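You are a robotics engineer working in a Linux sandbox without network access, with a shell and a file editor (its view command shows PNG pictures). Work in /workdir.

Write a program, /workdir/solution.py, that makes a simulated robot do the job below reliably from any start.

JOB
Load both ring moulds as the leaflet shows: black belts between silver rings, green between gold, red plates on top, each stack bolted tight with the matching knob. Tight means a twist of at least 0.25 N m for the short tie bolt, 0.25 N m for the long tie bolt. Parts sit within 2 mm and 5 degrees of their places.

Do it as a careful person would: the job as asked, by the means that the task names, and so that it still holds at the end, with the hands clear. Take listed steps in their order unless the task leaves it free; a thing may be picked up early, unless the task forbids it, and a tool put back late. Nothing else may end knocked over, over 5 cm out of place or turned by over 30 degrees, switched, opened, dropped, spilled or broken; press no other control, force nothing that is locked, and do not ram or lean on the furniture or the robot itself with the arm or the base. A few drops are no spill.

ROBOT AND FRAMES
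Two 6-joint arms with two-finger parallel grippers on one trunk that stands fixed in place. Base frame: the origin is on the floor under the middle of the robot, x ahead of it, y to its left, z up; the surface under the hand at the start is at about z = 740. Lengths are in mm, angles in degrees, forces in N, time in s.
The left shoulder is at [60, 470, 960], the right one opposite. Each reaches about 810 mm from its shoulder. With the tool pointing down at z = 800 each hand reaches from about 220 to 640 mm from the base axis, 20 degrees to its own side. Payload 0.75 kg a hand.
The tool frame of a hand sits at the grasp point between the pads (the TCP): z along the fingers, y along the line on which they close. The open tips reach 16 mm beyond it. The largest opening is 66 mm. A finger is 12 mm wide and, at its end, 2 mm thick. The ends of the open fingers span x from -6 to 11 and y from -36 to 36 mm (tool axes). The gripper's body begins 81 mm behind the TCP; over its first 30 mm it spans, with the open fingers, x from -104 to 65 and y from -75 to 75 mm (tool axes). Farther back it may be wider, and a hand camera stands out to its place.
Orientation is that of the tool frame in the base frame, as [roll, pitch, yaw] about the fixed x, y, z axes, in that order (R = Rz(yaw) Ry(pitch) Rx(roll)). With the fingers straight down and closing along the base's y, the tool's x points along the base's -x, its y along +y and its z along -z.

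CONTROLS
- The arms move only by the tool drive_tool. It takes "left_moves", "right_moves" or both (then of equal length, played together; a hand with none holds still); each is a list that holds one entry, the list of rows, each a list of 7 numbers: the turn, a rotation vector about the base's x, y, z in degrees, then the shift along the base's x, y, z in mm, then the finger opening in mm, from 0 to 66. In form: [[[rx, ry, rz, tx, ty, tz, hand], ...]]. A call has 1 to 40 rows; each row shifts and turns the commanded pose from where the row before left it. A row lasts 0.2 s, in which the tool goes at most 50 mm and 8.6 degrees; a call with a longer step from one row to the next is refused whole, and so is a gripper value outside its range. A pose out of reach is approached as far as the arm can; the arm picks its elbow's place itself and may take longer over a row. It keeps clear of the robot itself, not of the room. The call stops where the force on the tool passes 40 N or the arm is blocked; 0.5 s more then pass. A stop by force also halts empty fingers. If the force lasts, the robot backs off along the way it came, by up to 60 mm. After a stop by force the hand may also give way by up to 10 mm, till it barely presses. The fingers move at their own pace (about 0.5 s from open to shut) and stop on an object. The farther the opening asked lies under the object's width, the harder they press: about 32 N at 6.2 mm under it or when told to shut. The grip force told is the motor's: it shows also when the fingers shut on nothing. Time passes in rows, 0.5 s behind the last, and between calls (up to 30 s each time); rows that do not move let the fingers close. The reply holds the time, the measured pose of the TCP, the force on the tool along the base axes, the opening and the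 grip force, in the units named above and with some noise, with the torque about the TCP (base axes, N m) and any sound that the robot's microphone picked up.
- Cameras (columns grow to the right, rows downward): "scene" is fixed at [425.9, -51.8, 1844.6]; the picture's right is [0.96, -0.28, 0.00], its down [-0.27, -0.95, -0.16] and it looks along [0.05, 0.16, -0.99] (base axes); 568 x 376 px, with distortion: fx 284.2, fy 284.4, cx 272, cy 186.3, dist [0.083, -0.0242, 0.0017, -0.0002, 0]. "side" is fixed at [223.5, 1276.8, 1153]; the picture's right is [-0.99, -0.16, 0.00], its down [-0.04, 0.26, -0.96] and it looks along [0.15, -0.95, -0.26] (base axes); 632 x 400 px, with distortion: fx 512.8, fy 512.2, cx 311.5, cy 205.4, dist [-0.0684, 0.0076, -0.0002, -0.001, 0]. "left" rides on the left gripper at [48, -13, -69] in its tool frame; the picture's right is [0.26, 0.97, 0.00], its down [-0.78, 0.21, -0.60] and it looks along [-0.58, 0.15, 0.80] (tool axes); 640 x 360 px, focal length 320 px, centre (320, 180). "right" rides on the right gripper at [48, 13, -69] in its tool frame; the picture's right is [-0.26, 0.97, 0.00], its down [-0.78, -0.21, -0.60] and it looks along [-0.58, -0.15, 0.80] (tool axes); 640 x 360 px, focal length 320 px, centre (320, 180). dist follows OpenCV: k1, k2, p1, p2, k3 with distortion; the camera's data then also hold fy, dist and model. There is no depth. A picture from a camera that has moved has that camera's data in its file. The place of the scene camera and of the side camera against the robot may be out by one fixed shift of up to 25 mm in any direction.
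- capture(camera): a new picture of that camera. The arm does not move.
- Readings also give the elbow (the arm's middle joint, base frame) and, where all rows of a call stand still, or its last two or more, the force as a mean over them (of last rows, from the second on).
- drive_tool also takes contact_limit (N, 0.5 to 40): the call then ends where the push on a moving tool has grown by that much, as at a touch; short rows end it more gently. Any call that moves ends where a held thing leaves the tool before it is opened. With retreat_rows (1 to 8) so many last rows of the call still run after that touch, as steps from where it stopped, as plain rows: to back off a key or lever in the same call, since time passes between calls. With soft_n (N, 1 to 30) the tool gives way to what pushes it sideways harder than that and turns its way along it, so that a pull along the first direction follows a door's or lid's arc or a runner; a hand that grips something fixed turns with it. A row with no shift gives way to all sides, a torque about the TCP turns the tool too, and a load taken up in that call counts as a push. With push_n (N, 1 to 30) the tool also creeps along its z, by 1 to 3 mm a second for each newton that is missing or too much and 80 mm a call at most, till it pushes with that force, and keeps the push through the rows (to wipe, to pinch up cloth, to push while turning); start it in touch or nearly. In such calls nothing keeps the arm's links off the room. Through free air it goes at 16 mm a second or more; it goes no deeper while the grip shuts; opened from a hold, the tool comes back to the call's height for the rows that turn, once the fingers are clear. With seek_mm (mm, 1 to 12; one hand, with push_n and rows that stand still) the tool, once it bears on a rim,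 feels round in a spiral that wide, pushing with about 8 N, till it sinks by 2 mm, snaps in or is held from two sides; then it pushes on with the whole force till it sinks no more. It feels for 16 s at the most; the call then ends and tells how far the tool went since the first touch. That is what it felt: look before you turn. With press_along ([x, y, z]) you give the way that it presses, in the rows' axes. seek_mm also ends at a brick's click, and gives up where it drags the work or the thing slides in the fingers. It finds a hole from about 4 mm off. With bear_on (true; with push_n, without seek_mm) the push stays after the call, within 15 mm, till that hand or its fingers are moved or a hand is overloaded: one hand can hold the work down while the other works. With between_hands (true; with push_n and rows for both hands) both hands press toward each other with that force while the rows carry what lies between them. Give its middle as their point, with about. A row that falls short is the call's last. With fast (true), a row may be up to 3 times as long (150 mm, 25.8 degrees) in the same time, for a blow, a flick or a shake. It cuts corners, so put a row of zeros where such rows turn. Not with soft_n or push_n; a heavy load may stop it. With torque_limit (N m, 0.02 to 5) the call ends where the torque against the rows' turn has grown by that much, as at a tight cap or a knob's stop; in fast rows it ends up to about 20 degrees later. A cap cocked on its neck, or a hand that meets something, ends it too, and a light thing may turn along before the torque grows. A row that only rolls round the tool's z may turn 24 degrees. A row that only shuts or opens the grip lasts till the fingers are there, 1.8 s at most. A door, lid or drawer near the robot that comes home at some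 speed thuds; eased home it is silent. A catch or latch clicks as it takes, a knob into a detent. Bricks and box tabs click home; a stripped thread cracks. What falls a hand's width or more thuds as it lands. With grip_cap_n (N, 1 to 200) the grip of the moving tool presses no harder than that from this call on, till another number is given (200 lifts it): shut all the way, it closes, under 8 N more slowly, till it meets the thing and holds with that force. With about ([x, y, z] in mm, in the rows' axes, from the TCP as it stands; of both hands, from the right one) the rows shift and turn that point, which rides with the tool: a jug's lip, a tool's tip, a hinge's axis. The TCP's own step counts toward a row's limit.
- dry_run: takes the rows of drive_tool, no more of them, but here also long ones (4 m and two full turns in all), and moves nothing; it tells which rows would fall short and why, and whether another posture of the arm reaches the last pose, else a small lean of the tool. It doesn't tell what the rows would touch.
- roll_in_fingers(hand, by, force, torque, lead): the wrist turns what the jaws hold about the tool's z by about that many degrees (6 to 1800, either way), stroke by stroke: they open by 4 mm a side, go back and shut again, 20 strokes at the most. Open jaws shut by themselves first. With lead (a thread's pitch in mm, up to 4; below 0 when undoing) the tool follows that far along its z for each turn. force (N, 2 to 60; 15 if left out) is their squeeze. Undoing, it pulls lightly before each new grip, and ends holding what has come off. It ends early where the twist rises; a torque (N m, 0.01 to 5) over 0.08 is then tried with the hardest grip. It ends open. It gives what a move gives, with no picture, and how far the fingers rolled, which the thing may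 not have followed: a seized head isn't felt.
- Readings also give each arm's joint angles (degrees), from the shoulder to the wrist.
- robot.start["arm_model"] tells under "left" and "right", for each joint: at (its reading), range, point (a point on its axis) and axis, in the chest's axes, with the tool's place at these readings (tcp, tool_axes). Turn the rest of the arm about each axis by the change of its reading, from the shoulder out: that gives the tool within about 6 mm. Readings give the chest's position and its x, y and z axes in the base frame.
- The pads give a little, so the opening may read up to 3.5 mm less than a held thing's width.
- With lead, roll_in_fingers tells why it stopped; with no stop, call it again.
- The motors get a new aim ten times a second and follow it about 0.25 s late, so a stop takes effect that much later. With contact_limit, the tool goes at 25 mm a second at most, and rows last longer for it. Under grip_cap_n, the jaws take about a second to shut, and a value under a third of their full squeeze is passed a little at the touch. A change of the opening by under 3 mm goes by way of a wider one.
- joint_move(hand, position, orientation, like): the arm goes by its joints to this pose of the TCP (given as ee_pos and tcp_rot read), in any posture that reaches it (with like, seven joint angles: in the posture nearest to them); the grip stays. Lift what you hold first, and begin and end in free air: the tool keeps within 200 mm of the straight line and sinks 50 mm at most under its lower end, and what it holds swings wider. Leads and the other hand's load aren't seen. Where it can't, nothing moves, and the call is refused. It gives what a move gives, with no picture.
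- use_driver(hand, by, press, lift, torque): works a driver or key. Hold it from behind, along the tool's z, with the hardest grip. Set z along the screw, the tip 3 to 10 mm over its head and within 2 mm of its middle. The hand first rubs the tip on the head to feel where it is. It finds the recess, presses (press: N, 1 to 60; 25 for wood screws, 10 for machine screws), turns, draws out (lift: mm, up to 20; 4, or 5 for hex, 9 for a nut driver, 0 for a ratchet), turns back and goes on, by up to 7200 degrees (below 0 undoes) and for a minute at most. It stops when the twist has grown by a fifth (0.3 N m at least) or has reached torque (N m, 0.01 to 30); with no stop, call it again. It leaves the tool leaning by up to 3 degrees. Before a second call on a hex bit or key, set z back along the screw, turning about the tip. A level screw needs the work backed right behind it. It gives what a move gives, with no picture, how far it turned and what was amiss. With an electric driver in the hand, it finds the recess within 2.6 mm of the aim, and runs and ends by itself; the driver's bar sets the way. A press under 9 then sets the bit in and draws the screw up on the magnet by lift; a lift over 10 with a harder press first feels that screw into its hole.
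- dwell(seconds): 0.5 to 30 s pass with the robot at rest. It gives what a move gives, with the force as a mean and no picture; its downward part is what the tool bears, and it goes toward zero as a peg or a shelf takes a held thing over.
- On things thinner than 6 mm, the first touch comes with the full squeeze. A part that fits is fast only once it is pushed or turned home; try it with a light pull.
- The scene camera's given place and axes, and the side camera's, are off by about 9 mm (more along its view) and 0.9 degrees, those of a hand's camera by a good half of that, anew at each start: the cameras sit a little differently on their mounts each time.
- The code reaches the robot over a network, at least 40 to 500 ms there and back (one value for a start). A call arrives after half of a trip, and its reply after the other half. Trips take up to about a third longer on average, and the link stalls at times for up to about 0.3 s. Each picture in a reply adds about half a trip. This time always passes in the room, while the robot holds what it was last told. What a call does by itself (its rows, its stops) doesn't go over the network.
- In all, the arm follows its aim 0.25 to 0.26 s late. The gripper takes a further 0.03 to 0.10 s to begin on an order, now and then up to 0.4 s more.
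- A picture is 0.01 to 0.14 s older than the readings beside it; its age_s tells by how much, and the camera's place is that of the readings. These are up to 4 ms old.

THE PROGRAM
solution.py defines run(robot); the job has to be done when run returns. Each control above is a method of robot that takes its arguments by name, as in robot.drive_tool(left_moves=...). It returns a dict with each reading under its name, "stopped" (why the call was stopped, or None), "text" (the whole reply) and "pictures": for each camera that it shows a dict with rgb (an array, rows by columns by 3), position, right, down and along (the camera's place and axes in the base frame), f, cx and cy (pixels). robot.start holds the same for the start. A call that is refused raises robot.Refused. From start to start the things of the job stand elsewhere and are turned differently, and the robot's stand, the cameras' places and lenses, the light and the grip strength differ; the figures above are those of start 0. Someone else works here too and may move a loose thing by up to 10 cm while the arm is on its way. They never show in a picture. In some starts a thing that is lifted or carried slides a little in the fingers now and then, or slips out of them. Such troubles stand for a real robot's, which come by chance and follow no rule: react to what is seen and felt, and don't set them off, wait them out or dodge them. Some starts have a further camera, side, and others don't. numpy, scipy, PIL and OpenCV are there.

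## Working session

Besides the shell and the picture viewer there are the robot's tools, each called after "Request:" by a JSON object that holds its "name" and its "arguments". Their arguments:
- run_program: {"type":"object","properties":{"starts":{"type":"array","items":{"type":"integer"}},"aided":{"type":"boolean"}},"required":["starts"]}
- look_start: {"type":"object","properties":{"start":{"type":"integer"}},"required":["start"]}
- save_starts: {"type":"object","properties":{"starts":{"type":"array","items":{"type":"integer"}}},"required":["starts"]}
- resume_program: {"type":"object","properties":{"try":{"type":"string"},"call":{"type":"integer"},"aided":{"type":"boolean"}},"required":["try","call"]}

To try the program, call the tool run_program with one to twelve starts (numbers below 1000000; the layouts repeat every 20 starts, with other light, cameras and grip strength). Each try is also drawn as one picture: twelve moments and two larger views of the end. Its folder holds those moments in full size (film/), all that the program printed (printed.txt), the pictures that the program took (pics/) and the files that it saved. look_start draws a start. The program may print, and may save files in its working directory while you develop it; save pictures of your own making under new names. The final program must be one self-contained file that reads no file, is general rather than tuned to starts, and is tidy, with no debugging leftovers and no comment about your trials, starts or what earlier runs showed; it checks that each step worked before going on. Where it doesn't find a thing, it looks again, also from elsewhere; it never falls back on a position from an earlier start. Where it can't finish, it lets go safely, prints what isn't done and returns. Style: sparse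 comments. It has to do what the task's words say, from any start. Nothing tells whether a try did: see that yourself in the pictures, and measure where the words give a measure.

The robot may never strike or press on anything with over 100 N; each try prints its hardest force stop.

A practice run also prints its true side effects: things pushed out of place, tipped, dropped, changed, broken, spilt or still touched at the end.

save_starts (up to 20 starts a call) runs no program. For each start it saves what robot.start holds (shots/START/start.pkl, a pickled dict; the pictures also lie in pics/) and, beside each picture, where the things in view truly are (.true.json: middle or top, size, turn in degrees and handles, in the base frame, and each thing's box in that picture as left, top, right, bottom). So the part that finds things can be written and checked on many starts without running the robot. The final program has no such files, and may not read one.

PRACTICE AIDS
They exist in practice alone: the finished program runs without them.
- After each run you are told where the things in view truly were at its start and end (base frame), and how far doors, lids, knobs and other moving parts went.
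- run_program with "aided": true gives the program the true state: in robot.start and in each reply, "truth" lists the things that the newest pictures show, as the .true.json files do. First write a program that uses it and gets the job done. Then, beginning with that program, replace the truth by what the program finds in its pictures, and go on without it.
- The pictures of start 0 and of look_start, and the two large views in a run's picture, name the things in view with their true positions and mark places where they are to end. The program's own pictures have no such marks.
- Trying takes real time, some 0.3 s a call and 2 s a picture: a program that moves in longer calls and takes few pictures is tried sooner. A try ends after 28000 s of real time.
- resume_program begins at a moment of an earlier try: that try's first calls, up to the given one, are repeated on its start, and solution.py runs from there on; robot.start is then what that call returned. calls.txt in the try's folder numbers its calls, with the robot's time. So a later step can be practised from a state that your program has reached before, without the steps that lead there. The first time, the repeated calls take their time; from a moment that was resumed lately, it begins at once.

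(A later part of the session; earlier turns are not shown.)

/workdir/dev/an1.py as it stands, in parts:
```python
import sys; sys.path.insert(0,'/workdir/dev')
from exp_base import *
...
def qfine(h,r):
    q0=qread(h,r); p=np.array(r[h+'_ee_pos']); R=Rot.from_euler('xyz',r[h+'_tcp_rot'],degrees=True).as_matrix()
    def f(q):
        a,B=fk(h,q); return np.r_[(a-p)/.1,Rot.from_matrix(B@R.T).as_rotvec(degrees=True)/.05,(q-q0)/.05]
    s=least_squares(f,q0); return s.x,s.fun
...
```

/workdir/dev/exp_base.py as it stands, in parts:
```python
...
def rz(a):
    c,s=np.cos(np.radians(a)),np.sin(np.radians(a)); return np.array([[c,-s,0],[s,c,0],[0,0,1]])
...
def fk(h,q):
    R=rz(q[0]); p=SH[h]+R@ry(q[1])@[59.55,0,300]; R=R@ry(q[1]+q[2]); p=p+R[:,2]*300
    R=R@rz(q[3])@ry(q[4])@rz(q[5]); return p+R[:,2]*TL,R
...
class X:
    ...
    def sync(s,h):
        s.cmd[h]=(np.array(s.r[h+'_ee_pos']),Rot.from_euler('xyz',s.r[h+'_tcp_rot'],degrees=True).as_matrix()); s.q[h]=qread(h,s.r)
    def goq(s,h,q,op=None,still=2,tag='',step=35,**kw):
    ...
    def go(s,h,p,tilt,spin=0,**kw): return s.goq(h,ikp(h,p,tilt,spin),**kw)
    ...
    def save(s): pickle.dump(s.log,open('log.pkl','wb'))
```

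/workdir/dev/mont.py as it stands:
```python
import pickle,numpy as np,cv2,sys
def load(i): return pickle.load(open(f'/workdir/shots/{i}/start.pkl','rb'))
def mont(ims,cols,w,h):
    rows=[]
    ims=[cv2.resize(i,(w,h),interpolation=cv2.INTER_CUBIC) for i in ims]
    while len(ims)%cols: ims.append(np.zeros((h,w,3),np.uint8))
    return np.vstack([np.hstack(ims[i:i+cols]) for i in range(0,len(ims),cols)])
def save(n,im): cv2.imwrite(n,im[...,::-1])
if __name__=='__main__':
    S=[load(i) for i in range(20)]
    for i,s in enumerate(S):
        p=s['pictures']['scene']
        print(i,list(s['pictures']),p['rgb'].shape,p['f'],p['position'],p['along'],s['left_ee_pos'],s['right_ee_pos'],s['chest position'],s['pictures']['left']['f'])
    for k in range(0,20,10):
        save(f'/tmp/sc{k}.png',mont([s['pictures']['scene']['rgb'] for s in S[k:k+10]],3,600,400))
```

```bash
cd /workdir; cat > dev/an2.py <<'E'
from an1 import *
L=pickle.load(open(f'/workdir/runs/005_start9/log.pkl','rb'))
import itertools
for tag,E in itertools.groupby(L[3:],lambda e:e['tag']):
    E=list(E);h='right'
    D=np.array([qfine(h,e['r'])[0]-e['qc'] for e in E])
    Pp=np.array([rz(e['qc'][0]).T@(e['r'][h+'_ee_pos']-e['cmd'][0]) for e in E])
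    print(tag,'dt',np.diff([e['r']['clock'] for e in E]).mean().round(2),D.mean(0),D.std(0))
    if tag in('big','jm30','jm3','z3x1','z0.1x10'): print(Pp.T.round(1))
E
python3 dev/an2.py
```

```text
z0.04x1 dt 0.77 [-0.17  0.51  0.47  0.23  0.03 -0.18] [0.01 0.02 0.01 0.   0.01 0.02]
z0.1x1 dt 0.77 [-0.14  0.59  0.41  0.2   0.07 -0.17] [0.01 0.03 0.03 0.01 0.03 0.01]
z0.3x1 dt 0.77 [-0.14  0.65  0.33  0.2   0.14 -0.18] [0.   0.05 0.03 0.   0.04 0.01]
z1x1 dt 0.77 [-0.12  0.64  0.29  0.2   0.14 -0.21] [0.01 0.12 0.12 0.   0.2  0.  ]
z3x1 dt 0.77 [-0.1   0.69  0.41  0.2   0.11 -0.2 ] [0.01 0.36 0.18 0.   0.2  0.  ]
[[ -3.7  -3.3  -2.9  -2.9  -3.   -4.1  -5.3  -6. ]
 [ -0.6  -0.7  -0.7  -0.5  -0.5  -0.6  -0.7  -0.7]
 [ -8.9  -6.6  -5.3  -5.2  -8.4 -12.1 -15.6 -18.8]]
z0.1x10 dt 2.57 [-0.07  1.14  0.37  0.2   0.19 -0.2 ] [0.01 0.1  0.04 0.01 0.09 0.03]
[[ -5.3  -5.   -4.9  -4.7  -4.7  -4.7  -4.9  -4.9]
 [ -0.4  -0.4  -0.3  -0.3  -0.3  -0.2  -0.2  -0.1]
 [-16.1 -14.9 -13.8 -12.8 -13.9 -14.9 -15.6 -16.4]]
z0.3x10 dt 2.57 [-0.06  0.92  0.26  0.21  0.22 -0.28] [0.02 0.32 0.16 0.   0.24 0.01]
jm3 dt 0.8 [-0.04  0.98  0.41  0.22  0.13 -0.27] [0.01 0.31 0.23 0.   0.25 0.  ]
[[ -5.4  -4.4  -3.7  -3.1  -3.1  -4.2  -6.1  -6.8]
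 [  0.1  -0.1   0.    0.2   0.2   0.1   0.1   0.1]
 [-16.  -12.4  -9.   -6.9 -10.  -13.6 -17.5 -20.6]]
big dt 0.8 [-0.05  1.39  0.2   0.22  0.33 -0.28] [0.01 0.97 0.53 0.   0.41 0.  ]
[[ -2.8  -7.9  -2.3  -7.4  -0.8  -8.   -2.4  -9.5]
 [ -0.2   0.2   0.   -0.   -0.   -0.2   0.1   0.1]
 [ -5.6 -29.8  -4.6 -28.9  -3.6 -27.3  -3.7 -29.5]]
jm30 dt 0.84 [-0.05  1.38  0.4   0.22  0.16 -0.28] [0.01 0.97 0.39 0.   0.3  0.01]
[[ -2.5  -8.7  -2.6  -8.8  -2.7  -8.7  -2.4  -8.8]
 [  0.1   0.1  -0.2   0.1  -0.2   0.1  -0.   -0.1]
 [ -5.5 -30.2  -4.9 -29.5  -5.2 -29.5  -5.1 -29.6]]
```

```bash
cd /workdir; cat dev/exp_base.py - > solution.py <<'E'
def run(robot):
    x=X(robot); h='right'
    def rec(tag,r): x.r=r; x.log.append(dict(kind='move',h=h,tag=tag,qc=x.q[h].copy(),cmd=x.cmd[h],r=r,t=0))
    try:
        x.go('left',[330,520,950],10)
        P=np.array([470,-60,900.])
        x.go(h,P,25)
        def jm(tag):
            p,R=x.cmd[h]=fk(h,x.q[h])
            rec(tag,robot.joint_move(hand=h,position=[float(v) for v in p],orientation=[float(v) for v in Rot.from_matrix(R).as_euler('xyz',degrees=True)]))
        S=[1,1,1,1,-1,-1,-1,-1]
        for s in S: P[2]+=s*3; x.go(h,P,25,tag='z-prejm',still=0)
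        jm('jm0')
        for s in S: P[2]+=s*3; x.go(h,P,25,tag='z-still3',still=3)
        for s in S: x.goq(h,x.q[h]+[0,0,0,0,0,.5*s],tag='j6',still=0)
        for s in S: x.goq(h,x.q[h]+[0,0,0,0,0,.5*s],tag='j6-still3',still=3)
        for s in S: x.q[h]=x.q[h]+[0,0,0,0,0,.5*s]; jm('j6jm')
        for s in S: x.goq(h,x.q[h],op=x.op[h]-8*s,tag='op',still=0)
        for s in S: P+=[2*s,-2*s,0]; x.go(h,P,25,tag='lat',still=0)
        for s in S: P+=[2*s,2*s,0]; x.go(h,P,25,tag='rad',still=0)
        for s in S: x.goq(h,x.q[h]+[0,0,0,0,.3*s,0],tag='j5',still=0)
        for s in S: x.q[h]=x.q[h]+[0,0,0,0,.3*s,0]; jm('j5jm')
    finally: x.save()
E
```

```text
(no output)
```

Request:
{"name": "run_program", "arguments": {"starts": [9], "aided": true}}

```text
start 9: the program ran to its end; ended at 82 s after 83 calls; force stops 0; side effects: none; picture: runs/006_start9/film.png
truly, at the start (base frame, mm): narrow raw belt middle [413.0, 351.0, 744.0], turned -106.0 degrees; narrow mould ring middle [507.0, -173.0, 749.0], turned -98.0 degrees; narrow raw belt middle [597.0, -227.0, 744.0], turned -93.0 degrees; narrow mould ring middle [489.0, -255.0, 749.0], turned -95.0 degrees; narrow raw belt middle [421.0, 170.0, 744.0], turned -98.0 degrees; narrow mould ring middle [684.0, -179.0, 749.0], turned 124.0 degrees; narrow raw belt middle [551.0, 185.0, 744.0], turned -92.0 degrees; closing plate middle [554.0, 271.0, 749.0], turned -78.0 degrees; wide raw belt middle [682.0, 145.0, 746.0], turned -103.0 degrees; wide mould ring middle [558.0, -404.0, 752.0], turned -109.0 degrees; wide raw belt middle [554.0, 363.0, 746.0], turned -99.0 degrees; wide mould ring middle [401.0, -273.0, 752.0], turned -93.0 degrees; wide raw belt middle [453.0, -382.0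, 746.0], turned -105.0 degrees; wide mould ring middle [474.0, -75.0, 752.0], turned -108.0 degrees; wide raw belt middle [672.0, 232.0, 746.0], turned -74.0 degrees; closing plate middle [458.0, 263.0, 749.0], turned 179.0 degrees
truly, at the end (base frame, mm): narrow raw belt middle [413.0, 351.0, 744.0], turned -106.0 degrees; narrow mould ring middle [507.0, -173.0, 749.0], turned -98.0 degrees; narrow raw belt middle [597.0, -227.0, 744.0], turned -93.0 degrees; narrow mould ring middle [489.0, -255.0, 749.0], turned -95.0 degrees; narrow raw belt middle [421.0, 170.0, 744.0], turned -98.0 degrees; narrow mould ring middle [684.0, -179.0, 749.0], turned 124.0 degrees; narrow raw belt middle [551.0, 185.0, 744.0], turned -92.0 degrees; closing plate middle [554.0, 271.0, 749.0], turned -78.0 degrees; wide raw belt middle [682.0, 145.0, 746.0], turned -103.0 degrees; wide mould ring middle [558.0, -404.0, 752.0], turned -109.0 degrees; wide raw belt middle [554.0, 363.0, 746.0], turned -99.0 degrees; wide mould ring middle [401.0, -273.0, 752.0], turned -93.0 degrees; wide raw belt middle [453.0, -382.0, 746.0], turned -105.0 degrees; wide mould ring middle [474.0, -75.0, 752.0], turned -108.0 degrees; wide raw belt middle [672.0, 232.0, 746.0], turned -74.0 degrees; closing plate middle [458.0, 263.0, 749.0], turned 179.0 degrees
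```

```bash
cd /workdir; cat > dev/an2.py <<'E'
from an1 import *
L=pickle.load(open(f'/workdir/runs/006_start9/log.pkl','rb'))
import itertools
for tag,E in itertools.groupby(L[2:],lambda e:e['tag']):
    E=list(E);h='right'
    D=np.array([qfine(h,e['r'])[0]-e['qc'] for e in E])
    print(tag,D.mean(0),D.std(0))
    if tag[:2] in('j5','j6'): print('   ',D[:,int(tag[1])-1])
E
python3 dev/an2.py
```

```text
z-prejm [-0.4   0.06 -0.13  1.51  1.01 -1.3 ] [0.01 0.23 0.21 0.   0.23 0.01]
jm0 [-0.36  0.26  0.22  0.53  0.28 -0.75] [0. 0. 0. 0. 0. 0.]
z-still3 [-0.15  0.82  0.31  0.21  0.33 -0.46] [0.02 0.19 0.37 0.01 0.25 0.01]
j6 [-0.14  0.7   0.1   0.13  0.23 -0.15] [0.01 0.03 0.12 0.13 0.05 0.23]
    [-0.16 -0.26 -0.39 -0.57  0.02  0.1  -0.07  0.11]
j6-still3 [-0.12  0.77  0.38  0.15  0.08 -0.22] [0.01 0.03 0.21 0.21 0.17 0.44]
    [-0.45 -0.69 -0.86 -0.31 -0.31  0.2   0.55  0.1 ]
j6jm [-0.13  0.79  0.7   0.05 -0.14 -0.14] [0.   0.   0.02 0.09 0.01 0.37]
    [-0.4  -0.48 -0.59 -0.48  0.14  0.52  0.03  0.13]
op [-0.1   0.8   0.7  -0.02 -0.15 -0.02] [0.01 0.   0.   0.15 0.   0.11]
lat [ 0.01  0.8   0.7  -0.09 -0.14  0.06] [0.16 0.02 0.03 0.16 0.02 0.2 ]
rad [-0.26  0.94  0.56  0.12  0.05 -0.14] [0.02 0.77 0.52 0.01 0.3  0.08]
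j5 [-0.12  1.83  0.51 -0.02  0.09  0.06] [0.03 0.04 0.13 0.09 0.31 0.1 ]
    [-0.24 -0.1  -0.03 -0.32  0.11  0.59  0.2   0.51]
j5jm [-0.1   1.7   0.36  0.03  0.15 -0.06] [0.01 0.03 0.09 0.18 0.34 0.21]
    [ 0.22 -0.08 -0.41 -0.21  0.31  0.35  0.7   0.31]
```

```bash
cd /workdir
python3 -c "
import cv2,numpy as np
P='runs/002_start0/pics/'
def c(f,x,y,w=170,h=150): return cv2.resize(cv2.imread(f)[y:y+h,x:x+w][::-1,::-1],None,fx=5,fy=5,interpolation=cv2.INTER_CUBIC)
cv2.imwrite('/tmp/a.png',np.vstack([np.hstack([c(P+'035_right.png',230,0),c(P+'037_right.png',235,10)]),np.hstack([c(P+'040_right.png',235,20,h=130),c(P+'018_left.png',365,5,h=130)])]))"
```

```text
(no output)
```

View /tmp/a.png

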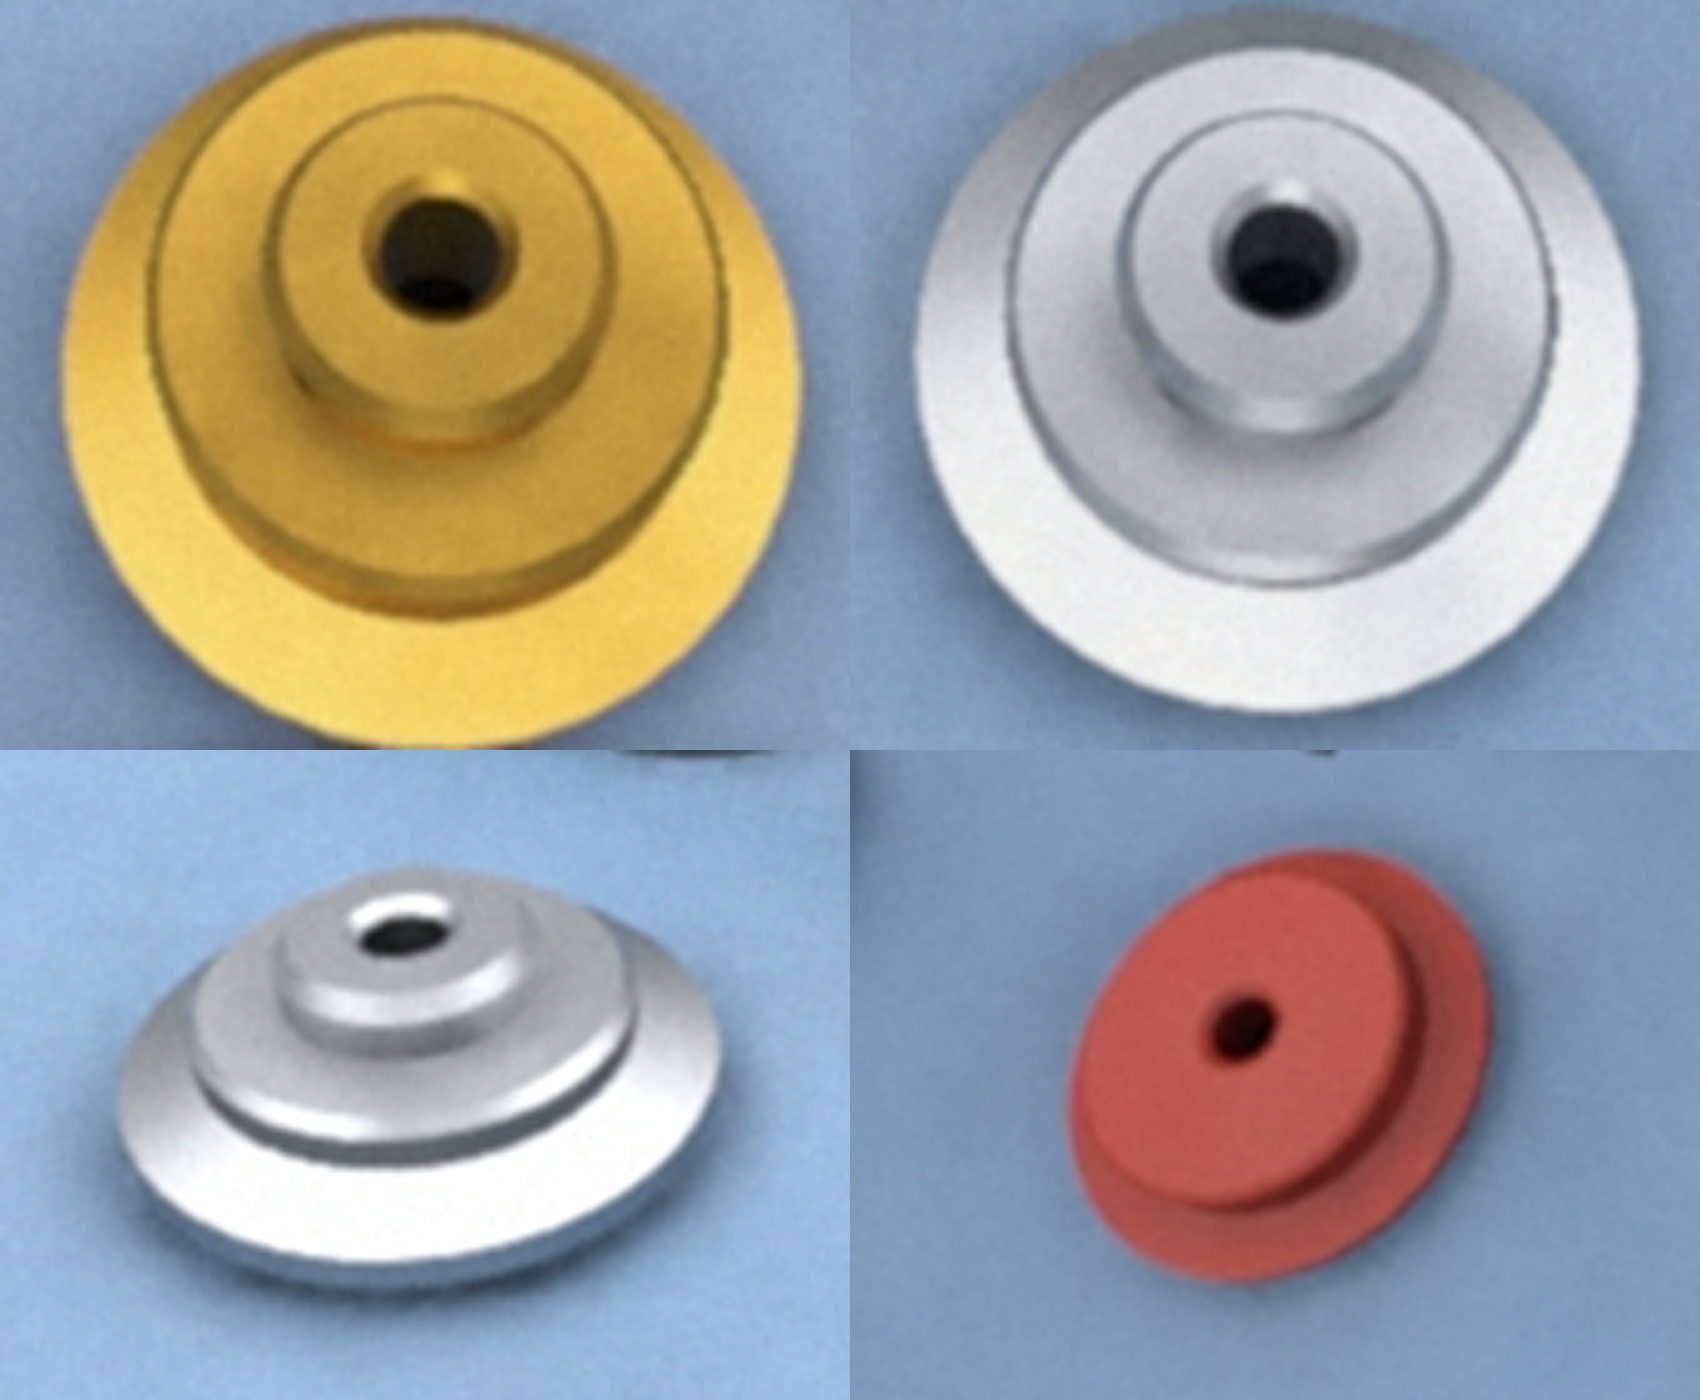

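```bash
cd /workdir; python3 -c "
import sys;sys.path.insert(0,'dev')
from mont import *
L=pickle.load(open('runs/003_start9/log.pkl','rb'))
E=[e for e in L if e['kind']=='pic' and e['tag']=='op']
print([e['r'][e['h']+'_opening'] for e in E])
E=[E[i] for i in(0,6,1,7,2,8,3,9)]
ims=[(255*(e['pic']['rgb']/255.)**.55).astype(np.uint8) for e in E]
save('/tmp/a.png',mont(ims,2,640,360))
"
```

```text
[65.9, 55.0, 42.0, 22.1, 8.0, 65.7, 65.9, 55.0, 42.0, 22.1, 8.0, 65.9]
```

View /tmp/a.png

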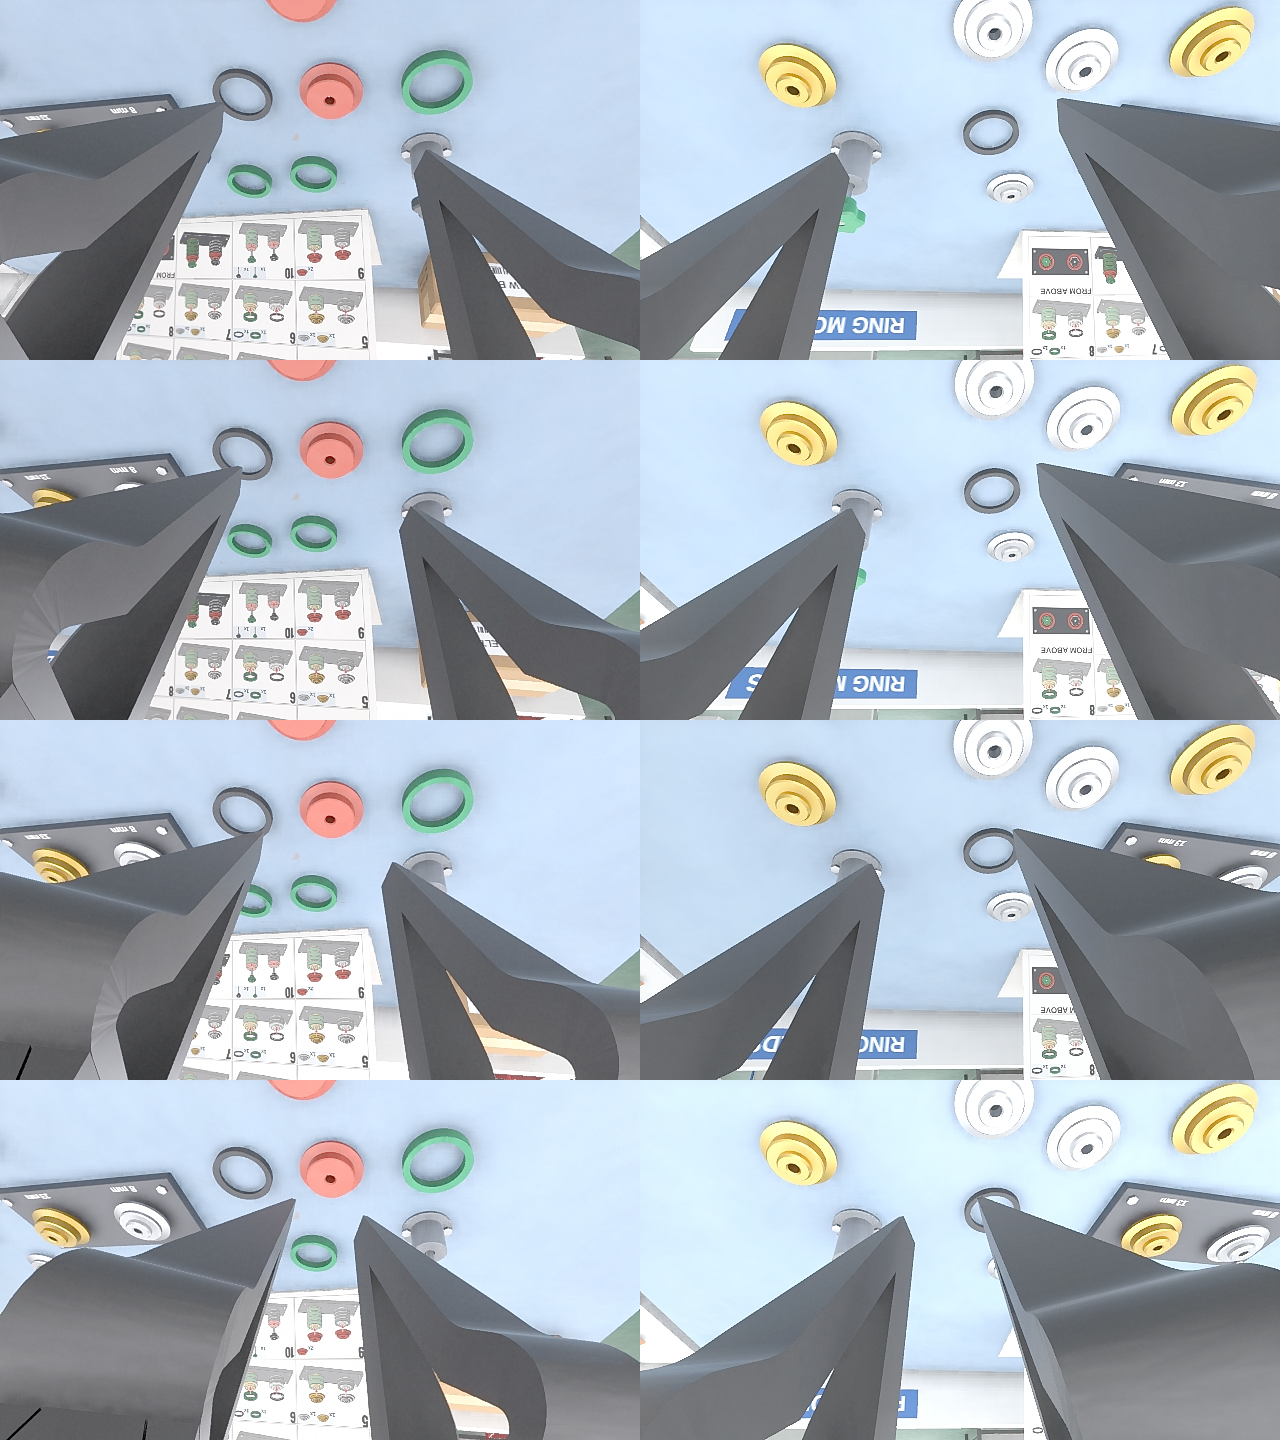

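```bash
cd /workdir; cat > dev/v0.py <<'E'
import sys; sys.path.insert(0,'/workdir/dev')
import numpy as np, cv2, pickle
from scipy.spatial.transform import Rotation as Rot
from scipy.optimize import least_squares
from mont import load,mont,save
np.set_printoptions(precision=2,suppress=True,linewidth=200)
def rv(v): return cv2.Rodrigues(np.radians(np.asarray(v,float)))[0]
def vr(R): return np.degrees(cv2.Rodrigues(R)[0].ravel())
def T(R=np.eye(3),p=(0,0,0)):
    M=np.eye(4);M[:3,:3]=R;M[:3,3]=p;return M
def inv(M): return T(M[:3,:3].T,-M[:3,:3].T@M[:3,3])
def ap(M,P): return np.asarray(P)@M[:3,:3].T+M[:3,3]
def d6(x): return T(rv(x[3:]),x[:3])
def campose(p):
    U,_,V=np.linalg.svd(np.array([p['right'],p['down'],p['along']]).T); return T(U@V,p['position'])
def toolpose(h,r): return T(Rot.from_euler('xyz',r[h+'_tcp_rot'],degrees=True).as_matrix(),r[h+'_ee_pos'])
def pr(P): return P[...,:2]/np.maximum(P[...,2:],1)*320+[319.5,179.5]
def samp(img,uv):
    sh=uv.shape[:-1]; uv=uv.reshape(-1,sh[-1],2).astype(np.float32)
    return cv2.remap(img,uv[...,0],uv[...,1],cv2.INTER_LINEAR).reshape(*sh,*img.shape[2:])
class View:
    def __init__(s,rgb):
        s.rgb=rgb; im=cv2.GaussianBlur(rgb.astype(np.float32),(0,0),.6)
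        s.gx=cv2.Sobel(im,-1,1,0)/8; s.gy=cv2.Sobel(im,-1,0,1)/8
        s.free=np.zeros(rgb.shape[:2],np.float32); s.free[3:-3,3:-3]=1
    def match(s,uv,n,sig):
        t=np.arange(-2.5*sig-1,2.5*sig+1.01,.5); U=uv[:,None]+t[:,None]*n[:,None]
        gx,gy=samp(s.gx,U),samp(s.gy,U); nx,ny=n[:,0,None,None],n[:,1,None,None]
        g=np.linalg.norm(gx*nx+gy*ny,axis=2); c=np.linalg.norm(gx*ny-gy*nx,axis=2)
        a,b,d=g[:,:-4],g[:,2:-2],g[:,4:]
        sc=np.sqrt(np.maximum(b-2*c[:,2:-2]-2,0))*(b>=g[:,1:-3])*(b>g[:,3:-1])*np.exp(-t[2:-2]**2/2/sig**2)*(samp(s.free,U)[:,2:-2]>.99)
        k=sc.argmax(1);i=np.arange(len(k)); a,b,d=a[i,k],b[i,k],d[i,k]
        off=t[k+2]+np.clip(.5*(d-a)/np.maximum(2*b-a-d,1e-3),-.5,.5)
        return off,np.where(sc[i,k]>0,b,0)
def unit(v): return v/np.maximum(np.linalg.norm(v,axis=-1,keepdims=True),1e-9)
def edge(M,P,D):
    uv=pr(ap(M,P)); t=unit(pr(ap(M,P+.1*D))-uv); return uv,t[:,::-1]*[1,-1]
E
cat > dev/fing.py <<'E'
from v0 import *
S=[load(i) for i in range(20)]
NOM={h:np.mean([inv(toolpose(h,s))@campose(s['pictures'][h]) for s in S],0) for h in('left','right')}
print(np.round(NOM['right'],4).tolist(),np.std([inv(toolpose('right',s))@campose(s['pictures']['right']) for s in S],0)[:3,3])
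data=[((i,h),s[h+'_opening'],View(s['pictures'][h]['rgb'])) for i,s in enumerate(S) for h in NOM]
for n in(0,4,9):
    data+=[((n,e['h']),e['r'][e['h']+'_opening'],View(e['pic']['rgb'])) for e in pickle.load(open(f'/workdir/runs/003_start{n}/log.pkl','rb')) if e['kind']=='pic' and e['tag']=='op' and e['r'][e['h']+'_opening']>20]
# lines: outer edge (x,dy at z=12 and z=-18), tip (z at x=0 and x=7; dy), inner edge (x,dy at z=10 and z=-30)
g=np.array([9,3,18,11, 15,15,0, -3,0,-20,0.])
def model(g,w):
    P=[];D=[]
    for sy in(1,-1):
        for a,b,n in(((g[0],g[1],12),(g[2],g[3],-14),20),((1,g[6],g[4]),(7,g[6],g[5]),8),((g[7],g[8],10),(g[9],g[10],-24),20)):
            a,b=[np.array([v[0],sy*(w/2+v[1]),v[2]]) for v in(a,b)]
            P.append(np.linspace(a,b,n));D.append(np.tile(unit(b-a),(n,1)))
    return np.vstack(P),np.vstack(D)
man={65.9:[[(423,98),(639,116)],[(418,98),(420,131)],[(420,131),(540,359)],[(194,152),(0,251)],[(196,152),(210,175)],[(210,175),(167,359)]],
     22.1:[[(343,118),(520,185)],[(338,117),(344,147)],[(344,147),(410,359)],[(262,137),(90,250)],[(264,136),(274,163)],[(274,163),(256,359)]]}
idx=np.repeat(np.arange(6),[20,8,20]*2)
def f(x):
    r=[]
    for w,Ls in man.items():
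        Ls=np.array(Ls,float);n=unit(Ls[:,1]-Ls[:,0])[:,::-1]*[1,-1]
        uv=pr(ap(inv(NOM['right']@d6(x[11:])),model(x,w)[0])); r.append(((uv-Ls[idx,0])*n[idx]).sum(1))
    return np.r_[np.concatenate(r)/3,x[11:14]/2,x[14:]/.3,(x[:11]-g)/10]
x=least_squares(f,np.r_[g,np.zeros(6)]).x;print(x,f(x).std());g=x[:11]
keys=sorted({d[0] for d in data});m={k:np.zeros(6) for k in keys}
PR=np.r_[[1/3]*3,[1/.5]*3]
for k in keys:
    _,w,v=[d for d in data if d[0]==k][0]; P,D=model(g,w)
    lum=cv2.GaussianBlur(np.clip(v.rgb.max(2),30,130).astype(np.float32),(0,0),1.5)
    G=np.stack(np.meshgrid(*[np.arange(-8,8.1,.8)]*3),-1).reshape(-1,3)
    M=inv(NOM[k[1]]);uv,n=edge(M,P,D);U=pr(ap(M,P)[None]-G[:,None])
    cen=np.array([uv[:48].mean(0)]*48+[uv[48:].mean(0)]*48); n*=np.sign(((uv-cen)*n).sum(1))[:,None]
    sc=(samp(lum,U+3*n)-samp(lum,U-3*n)).mean(1);m[k][:3]=G[sc.argmax()]
for it,sig in enumerate((4,3,2,2,1.5,1,1,1)):
    N=11+6*len(keys);H=np.zeros((N,N));b=np.zeros(N);st=[]
    for k,w,v in data:
        x0=np.r_[g,m[k]];F=lambda x:pr(ap(inv(NOM[k[1]]@d6(x[11:])),model(x,w)[0]))
        uv,n=edge(inv(NOM[k[1]]@d6(m[k])),*model(g,w));off,s=v.match(uv,n,sig)
        J=np.array([((F(x0+e*1e-3)-uv)*n).sum(1)/1e-3 for e in np.eye(17)]).T
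        W=np.minimum(s/30,1)/(1+(off/(.4*sig))**2)**2;i=np.r_[np.arange(11),11+6*keys.index(k)+np.arange(6)]
        H[np.ix_(i,i)]+=J.T*W@J*4;b[i]+=J.T*W@off*4;st.append(((abs(off)<.5)&(s>0)).mean())
    for j,k in enumerate(keys):
        i=11+6*j+np.arange(6);H[i,i]+=PR**2;b[i]-=PR**2*m[k]
    H[range(11),range(11)]+=.01
    dx=np.linalg.solve(H,b);g=g+dx[:11]
    for j,k in enumerate(keys): m[k]+=dx[11+6*j:17+6*j]
print(g,np.sqrt(np.diag(np.linalg.inv(H)))[:23]);print(np.array(st))
A=np.array([m[k] for k in keys]);print(A[::2].mean(0),A[1::2].mean(0),A.std(0));print(A[:10])
pickle.dump((NOM,g,m),open('/workdir/dev/fing.pkl','wb'))
ims=[]
for k,w,v in [data[i] for i in(0,5,43,47)]:
    im=(255*(v.rgb/255.)**.6).astype(np.uint8)
    for u in pr(ap(inv(NOM[k[1]]@d6(m[k])),model(g,w)[0])): cv2.circle(im,tuple(np.round(u).astype(int)),1,(255,0,0),-1)
    ims.append(im)
save('/tmp/a.png',mont(ims,2,640,360))
E
time python3 dev/fing.py
```

```text
[[-0.2558, -0.7757, -0.5769, 47.5719], [0.9667, -0.2054, -0.1525, 12.6821], [-0.0002, -0.5967, 0.8024, -69.5763], [0.0, 0.0, 0.0, 1.0]] [0.53 0.59 0.19]
[  7.11   0.15  14.08   8.8   11.38  11.35  -0.03  -1.56  -0.43 -13.7    3.18   3.18   0.74  -1.1    0.03   0.13   0.25] 0.2986195603171328
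[  9.32   3.85  14.6   15.16  16.21  16.18   0.05  -3.41   0.57 -15.79   4.03] [0.5  0.23 0.49 0.23 0.48 0.48 0.02 0.51 0.06 0.51 0.06 0.16 0.47 0.47 0.1  0.06 0.02 0.16 0.47 0.47 0.09 0.06 0.02]
[0.98 0.98 0.98 0.94 0.98 0.95 0.96 0.89 0.96 0.89 0.71 0.97 0.96 0.9  0.93 0.93 0.45 0.67 0.69 0.97 0.81 0.95 0.96 0.86 0.95 0.95 0.96 0.95 0.98 0.89 0.94 0.78 0.97 0.96 0.95 0.91 0.93 0.98 0.97
 0.97 0.74 0.89 0.91 0.99 0.75 0.94 0.99 1.   0.83 0.94 0.98 0.97 0.97 0.97 1.   0.91 0.91 0.86 0.89 0.93 0.6  0.4  0.08 0.02 0.62 0.91 0.97 0.91 0.77 0.91]
[-0.32  0.87 -0.1  -0.04  0.1   0.06] [-0.53 -0.82  0.14 -0.02 -0.09 -0.03] [2.55 2.57 4.28 0.29 0.42 0.45]
[[-1.32  2.38  2.83 -0.11  0.13  0.34]
 [ 4.81  2.88  0.15  0.41 -0.15  0.41]
 [-0.38  3.92 -1.64  0.33  0.31  0.28]
 [-1.21 -0.06 -4.64 -0.15  0.26  0.1 ]
 [-3.87  5.89  9.39 -0.22  0.17  0.03]
 [-0.75  2.43 -6.22 -0.1  -0.03  0.56]
 [ 3.01 -2.74 -0.44  0.62  0.18  0.54]
 [ 0.95  2.11 -0.32  0.2  -0.08 -0.89]
 [ 1.35  1.52 -3.6   0.19  0.03 -0.33]
 [ 0.36 -1.96 -1.66 -0.09 -0.5  -0.09]]
real	0m7.143s
user	0m4.903s
sys	0m1.170s
```

View /tmp/a.png

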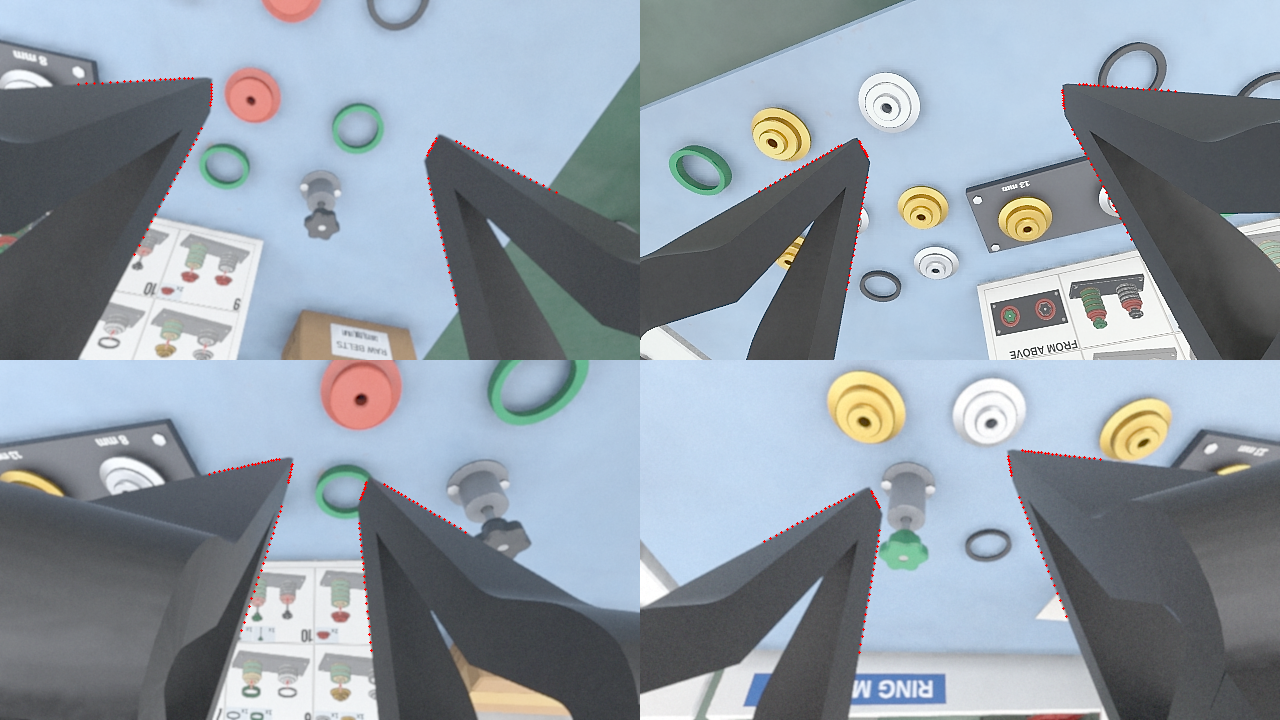

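```bash
cd /workdir
cat > dev/v1.py <<'E'
from v0 import *
NOM,FG,MNT=pickle.load(open('/workdir/dev/fing.pkl','rb'))
def fmask(mount,w):
    m=np.zeros((360,640),np.uint8)
    for sy in(1,-1):
        for pts in([(8.6,0,16.2),(8.6,2.2,16.2),(-1.6,0,16.2),(-1.6,2.2,16.2),(19.9,26.5,-40),(20,5.7,-40),(-21.6,5.7,-40),(-21.6,26,-40),(-36,9.7,-80),(-30,40,-70)],
                   [(19,5.7,-36),(19,25,-36),(33,7.5,-54),(33,33,-54),(30,8,-64),(30,35,-64),(0,8,-64),(0,35,-64)]):
            P=np.array(pts);P[:,1]=sy*(w/2+P[:,1])
            cv2.fillConvexPoly(m,cv2.convexHull(np.round(pr(ap(inv(mount),P))).astype(np.int32)),1)
    return cv2.dilate(m,np.ones((7,7)))>0
def classes(rgb,free):
    l=np.log(cv2.GaussianBlur(rgb.astype(np.float32),(0,0),.8)+10)
    bl=(l[...,2]-l[...,0]>.12)&(l[...,2]-l[...,1]>.04)&(l[...,1]>4.6)&free
    t=np.median(l[bl],0);l=l-t
    a,b,v=l[...,0]-l[...,1],l[...,1]-l[...,2],l.mean(2)
    st=lambda x,lo,hi:np.clip((x-lo)/(hi-lo),0,1)
    C=dict(gold=st(b,.45,.7)*st(a,0,.15),red=st(a,.55,.75)*st(b,.7,.5),green=st(a,-.15,-.35)*st(b,.2,.35))
    n=(1-C['gold'])*(1-C['red'])*(1-C['green'])
    C['black']=n*st(v,-.55,-.8);C['silver']=n*st(a+b,.08,.2)*st(v,-.5,-.25)
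    return C
def ringprof(h): return [(4.5,0),(28.7,0),(29.5,.8),(29.5,3),(22,5),(22,h+2.5),(20.5,h+4),(11,h+4),(11,h+9),(9,h+11),(6,h+11),(4.5,h+9.5)]
PROF=dict(silver=ringprof(8),gold=ringprof(13),black=[(23,0),(28.5,0),(28.5,8),(23,8)],green=[(23,0),(28.5,0),(28.5,13),(23,13)],
  red=[(4.5,0),(28.7,0),(29.5,.8),(29.5,3),(22,5),(22,16.5),(20.5,18),(6,18),(4.5,16.5)])
KIND={'narrow raw belt':'black','wide raw belt':'green','narrow mould ring':'silver','wide mould ring':'gold','closing plate':'red'}
def hidden(prof,P,C):
    p=np.array(prof,float);q=np.roll(p,-1,0);d=unit(C-P);P=P+d*.4
    hit=np.zeros(len(P),bool)
    A,B,Cc=(d[:,:2]**2).sum(1),(d[:,:2]*P[:,:2]).sum(1),(P[:,:2]**2).sum(1)
    for (r0,z0),(r1,z1) in zip(p,q):
        if abs(z1-z0)<.02:
            t=(z0-P[:,2])/(d[:,2]+1e-9);r=np.sqrt(np.abs(A*t*t+2*B*t+Cc));hit|=(t>0)&((r-r0)*(r-r1)<0)
        else:
            k=(r1-r0)/(z1-z0);e=r0+k*(P[:,2]-z0);f=k*d[:,2];a,b,c=A-f*f+1e-9,B-e*f,Cc-e*e;D=b*b-a*c
            for s in(1,-1):
                t=(-b+s*np.sqrt(np.abs(D)))/a;z=P[:,2]+t*d[:,2];hit|=(D>0)&(t>0)&((z-z0)*(z-z1)<0)
    return hit
def circles(prof,C,n=48):
    p=np.array(prof,float);a=np.arange(n)*2*np.pi/n;i=np.repeat(np.arange(len(p)),n);a=np.tile(a,len(p))
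    P=np.c_[p[i,0]*np.cos(a),p[i,0]*np.sin(a),p[i,1]];D=np.c_[-np.sin(a),np.cos(a),0*a];k=~hidden(prof,P,C)
    return P[k],D[k],i[k]
def draw(rgb,pts,sc=2,box=None):
    x0,y0,x1,y1=box or (0,0,rgb.shape[1],rgb.shape[0])
    im=cv2.resize(rgb[y0:y1,x0:x1],None,fx=sc,fy=sc,interpolation=cv2.INTER_CUBIC)
    for U,c in pts:
        for u in U: cv2.circle(im,tuple(np.round(((u-[x0,y0]+.5)*sc-.5)).astype(int)),1,c,-1)
    return im
E
cat > dev/geo0.py <<'E'
from v1 import *
# single-part fit from hand-clicked points, to get the profile roughly
L=pickle.load(open('/workdir/runs/002_start0/log.pkl','rb'))
pics=[r['pictures']['right'] for r in L if 'right' in r['pictures']]
p37,p40=pics[3],pics[4]
def un(x0,y0,w,h,ox,oy): return lambda u,v:(x0+w-(u-ox+.5)/5-.5,y0+h-(v-oy+.5)/5-.5)
a=un(235,10,170,150,850,0);b=un(235,20,170,130,0,750)
obs={'rimtop':[[a(915,355),a(1280,714),a(1641,380),a(1285,10),a(1020,615)],[b(385,1262),b(720,1050),b(119,1120),b(600,1195)]],
'rimbot':[[],[b(390,1291),b(600,1222),b(220,1250)]],
'corebot':[[a(1280,587)],[b(390,1167),b(560,1122),b(240,1125)]],
'corech':[[],[b(390,1141),b(555,1098),b(245,1103)]],
'coretop':[[a(1285,48),a(1017,300),a(1546,310),a(1280,553)],[b(393,1110)]],
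'spbot':[[],[b(395,1058)]],'spch':[[a(1283,432),a(1117,275),a(1451,275)],[b(397,1025)]],
'sptop':[[a(1287,112),a(1133,260),a(1436,262),a(1284,402)],[b(400,993)]],
'holetop':[[a(1287,178),a(1212,252),a(1359,252),a(1285,324)],[b(402,893),b(402,957),b(347,928),b(456,922)]],
'hole':[[a(1286,204),a(1226,262),a(1345,262)],[b(404,917)]]}
x0=np.array([[29.5,3],[29.5,0],[22,5],[22,10.5],[20.5,12],[11,12],[11,17],[9,19],[6,19],[4.5,17.5]])
def f(x):
    g=x[:20].reshape(-1,2);r=[(g-x0).ravel()/20,[(g[0,0]-29.5)*10,g[1,1]*10,(g[7,1]-19)*3,(g[8,1]-g[7,1])*10,(g[2,0]-g[3,0])*3,(g[5,0]-g[6,0])*3,(g[4,1]-g[5,1])*3]]
    for j,p in enumerate((p37,p40)):
        M=d6(np.r_[x[20+5*j:25+5*j],0])@T(p=(-509,-252,-740))@campose(p)
        for k,o in enumerate(obs.values()):
            for u in o[j]:
                d=M[:3,:3]@[(u[0]-319.5)/320,(u[1]-179.5)/320,1];P=M[:3,3]+d*(g[k,1]-M[2,3])/d[2];r.append([np.hypot(*P[:2])-g[k,0]])
    return np.concatenate(r)
s=least_squares(f,np.r_[x0.ravel(),np.zeros(10)]);print(dict(zip(obs,s.x[:20].reshape(-1,2).round(1).tolist())),s.x[20:],s.fun[27:].std())
E
python3 dev/geo0.py
```

```text
{'rimtop': [29.5, 19.4], 'rimbot': [22.5, 0.0], 'corebot': [24.3, 7.9], 'corech': [24.3, 8.3], 'coretop': [28.7, 18.1], 'spbot': [28.7, 18.1], 'spch': [28.7, 18.1], 'sptop': [29.3, 19.0], 'holetop': [29.2, 19.0], 'hole': [25.0, 12.4]} [  34.54  499.16   12.36   13.11   -9.77   10.66  450.82 -244.66  -14.08   30.53] 0.11007201832806181
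```

```bash
cd /workdir; python3 - <<'E'
s=open('dev/geo0.py').read()
s=s.replace("s=least_squares(f,np.r_[x0.ravel(),np.zeros(10)])","""ini=[]
for p,u in((p37,a(1286,252)),(p40,b(402,925))):
    M=campose(p);d=M[:3,:3]@[(u[0]-319.5)/320,(u[1]-179.5)/320,1];P=M[:3,3]+d*(759-M[2,3])/d[2];ini+=[509-P[0],-252-P[1],0,0,0]
ini=least_squares(lambda y:np.r_[f(np.r_[x0.ravel(),y]),(y-ini)/10],ini).x;print(ini)
s=least_squares(f,np.r_[x0.ravel(),ini])""")
open('dev/geo0.py','w').write(s)
E
python3 dev/geo0.py
```

```text
[  2.18 500.83 -44.46  -4.6    4.26  -5.03 504.25 -34.56  -4.94   3.59]
{'rimtop': [29.5, 5.7], 'rimbot': [27.0, 0.0], 'corebot': [21.1, 7.7], 'corech': [21.1, 10.6], 'coretop': [20.5, 13.3], 'spbot': [12.9, 13.3], 'spch': [12.8, 16.6], 'sptop': [11.4, 19.0], 'holetop': [5.6, 19.0], 'hole': [4.5, 16.9]} [  3.46 503.89 -15.51  -1.78   0.44   4.24 506.26  -6.79  -1.23   0.9 ] 0.24219027214583083
```

```bash
cd /workdir; sed -i 's/(-509,-252,-740)/(-509,252,-740)/' dev/geo0.py; python3 dev/geo0.py
```

```text
[ 3.49  0.26 -2.89 -0.12  4.   -4.91  3.5  10.08 -0.72  3.46]
{'rimtop': [29.5, 5.7], 'rimbot': [27.0, 0.0], 'corebot': [21.1, 7.7], 'corech': [21.1, 10.6], 'coretop': [20.5, 13.3], 'spbot': [12.9, 13.3], 'spch': [12.8, 16.6], 'sptop': [11.4, 19.0], 'holetop': [5.6, 19.0], 'hole': [4.5, 16.9]} [ 3.52  0.14  0.17 -1.78  0.44  4.33  2.37  4.02 -1.23  0.9 ] 0.24219029959954008
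```

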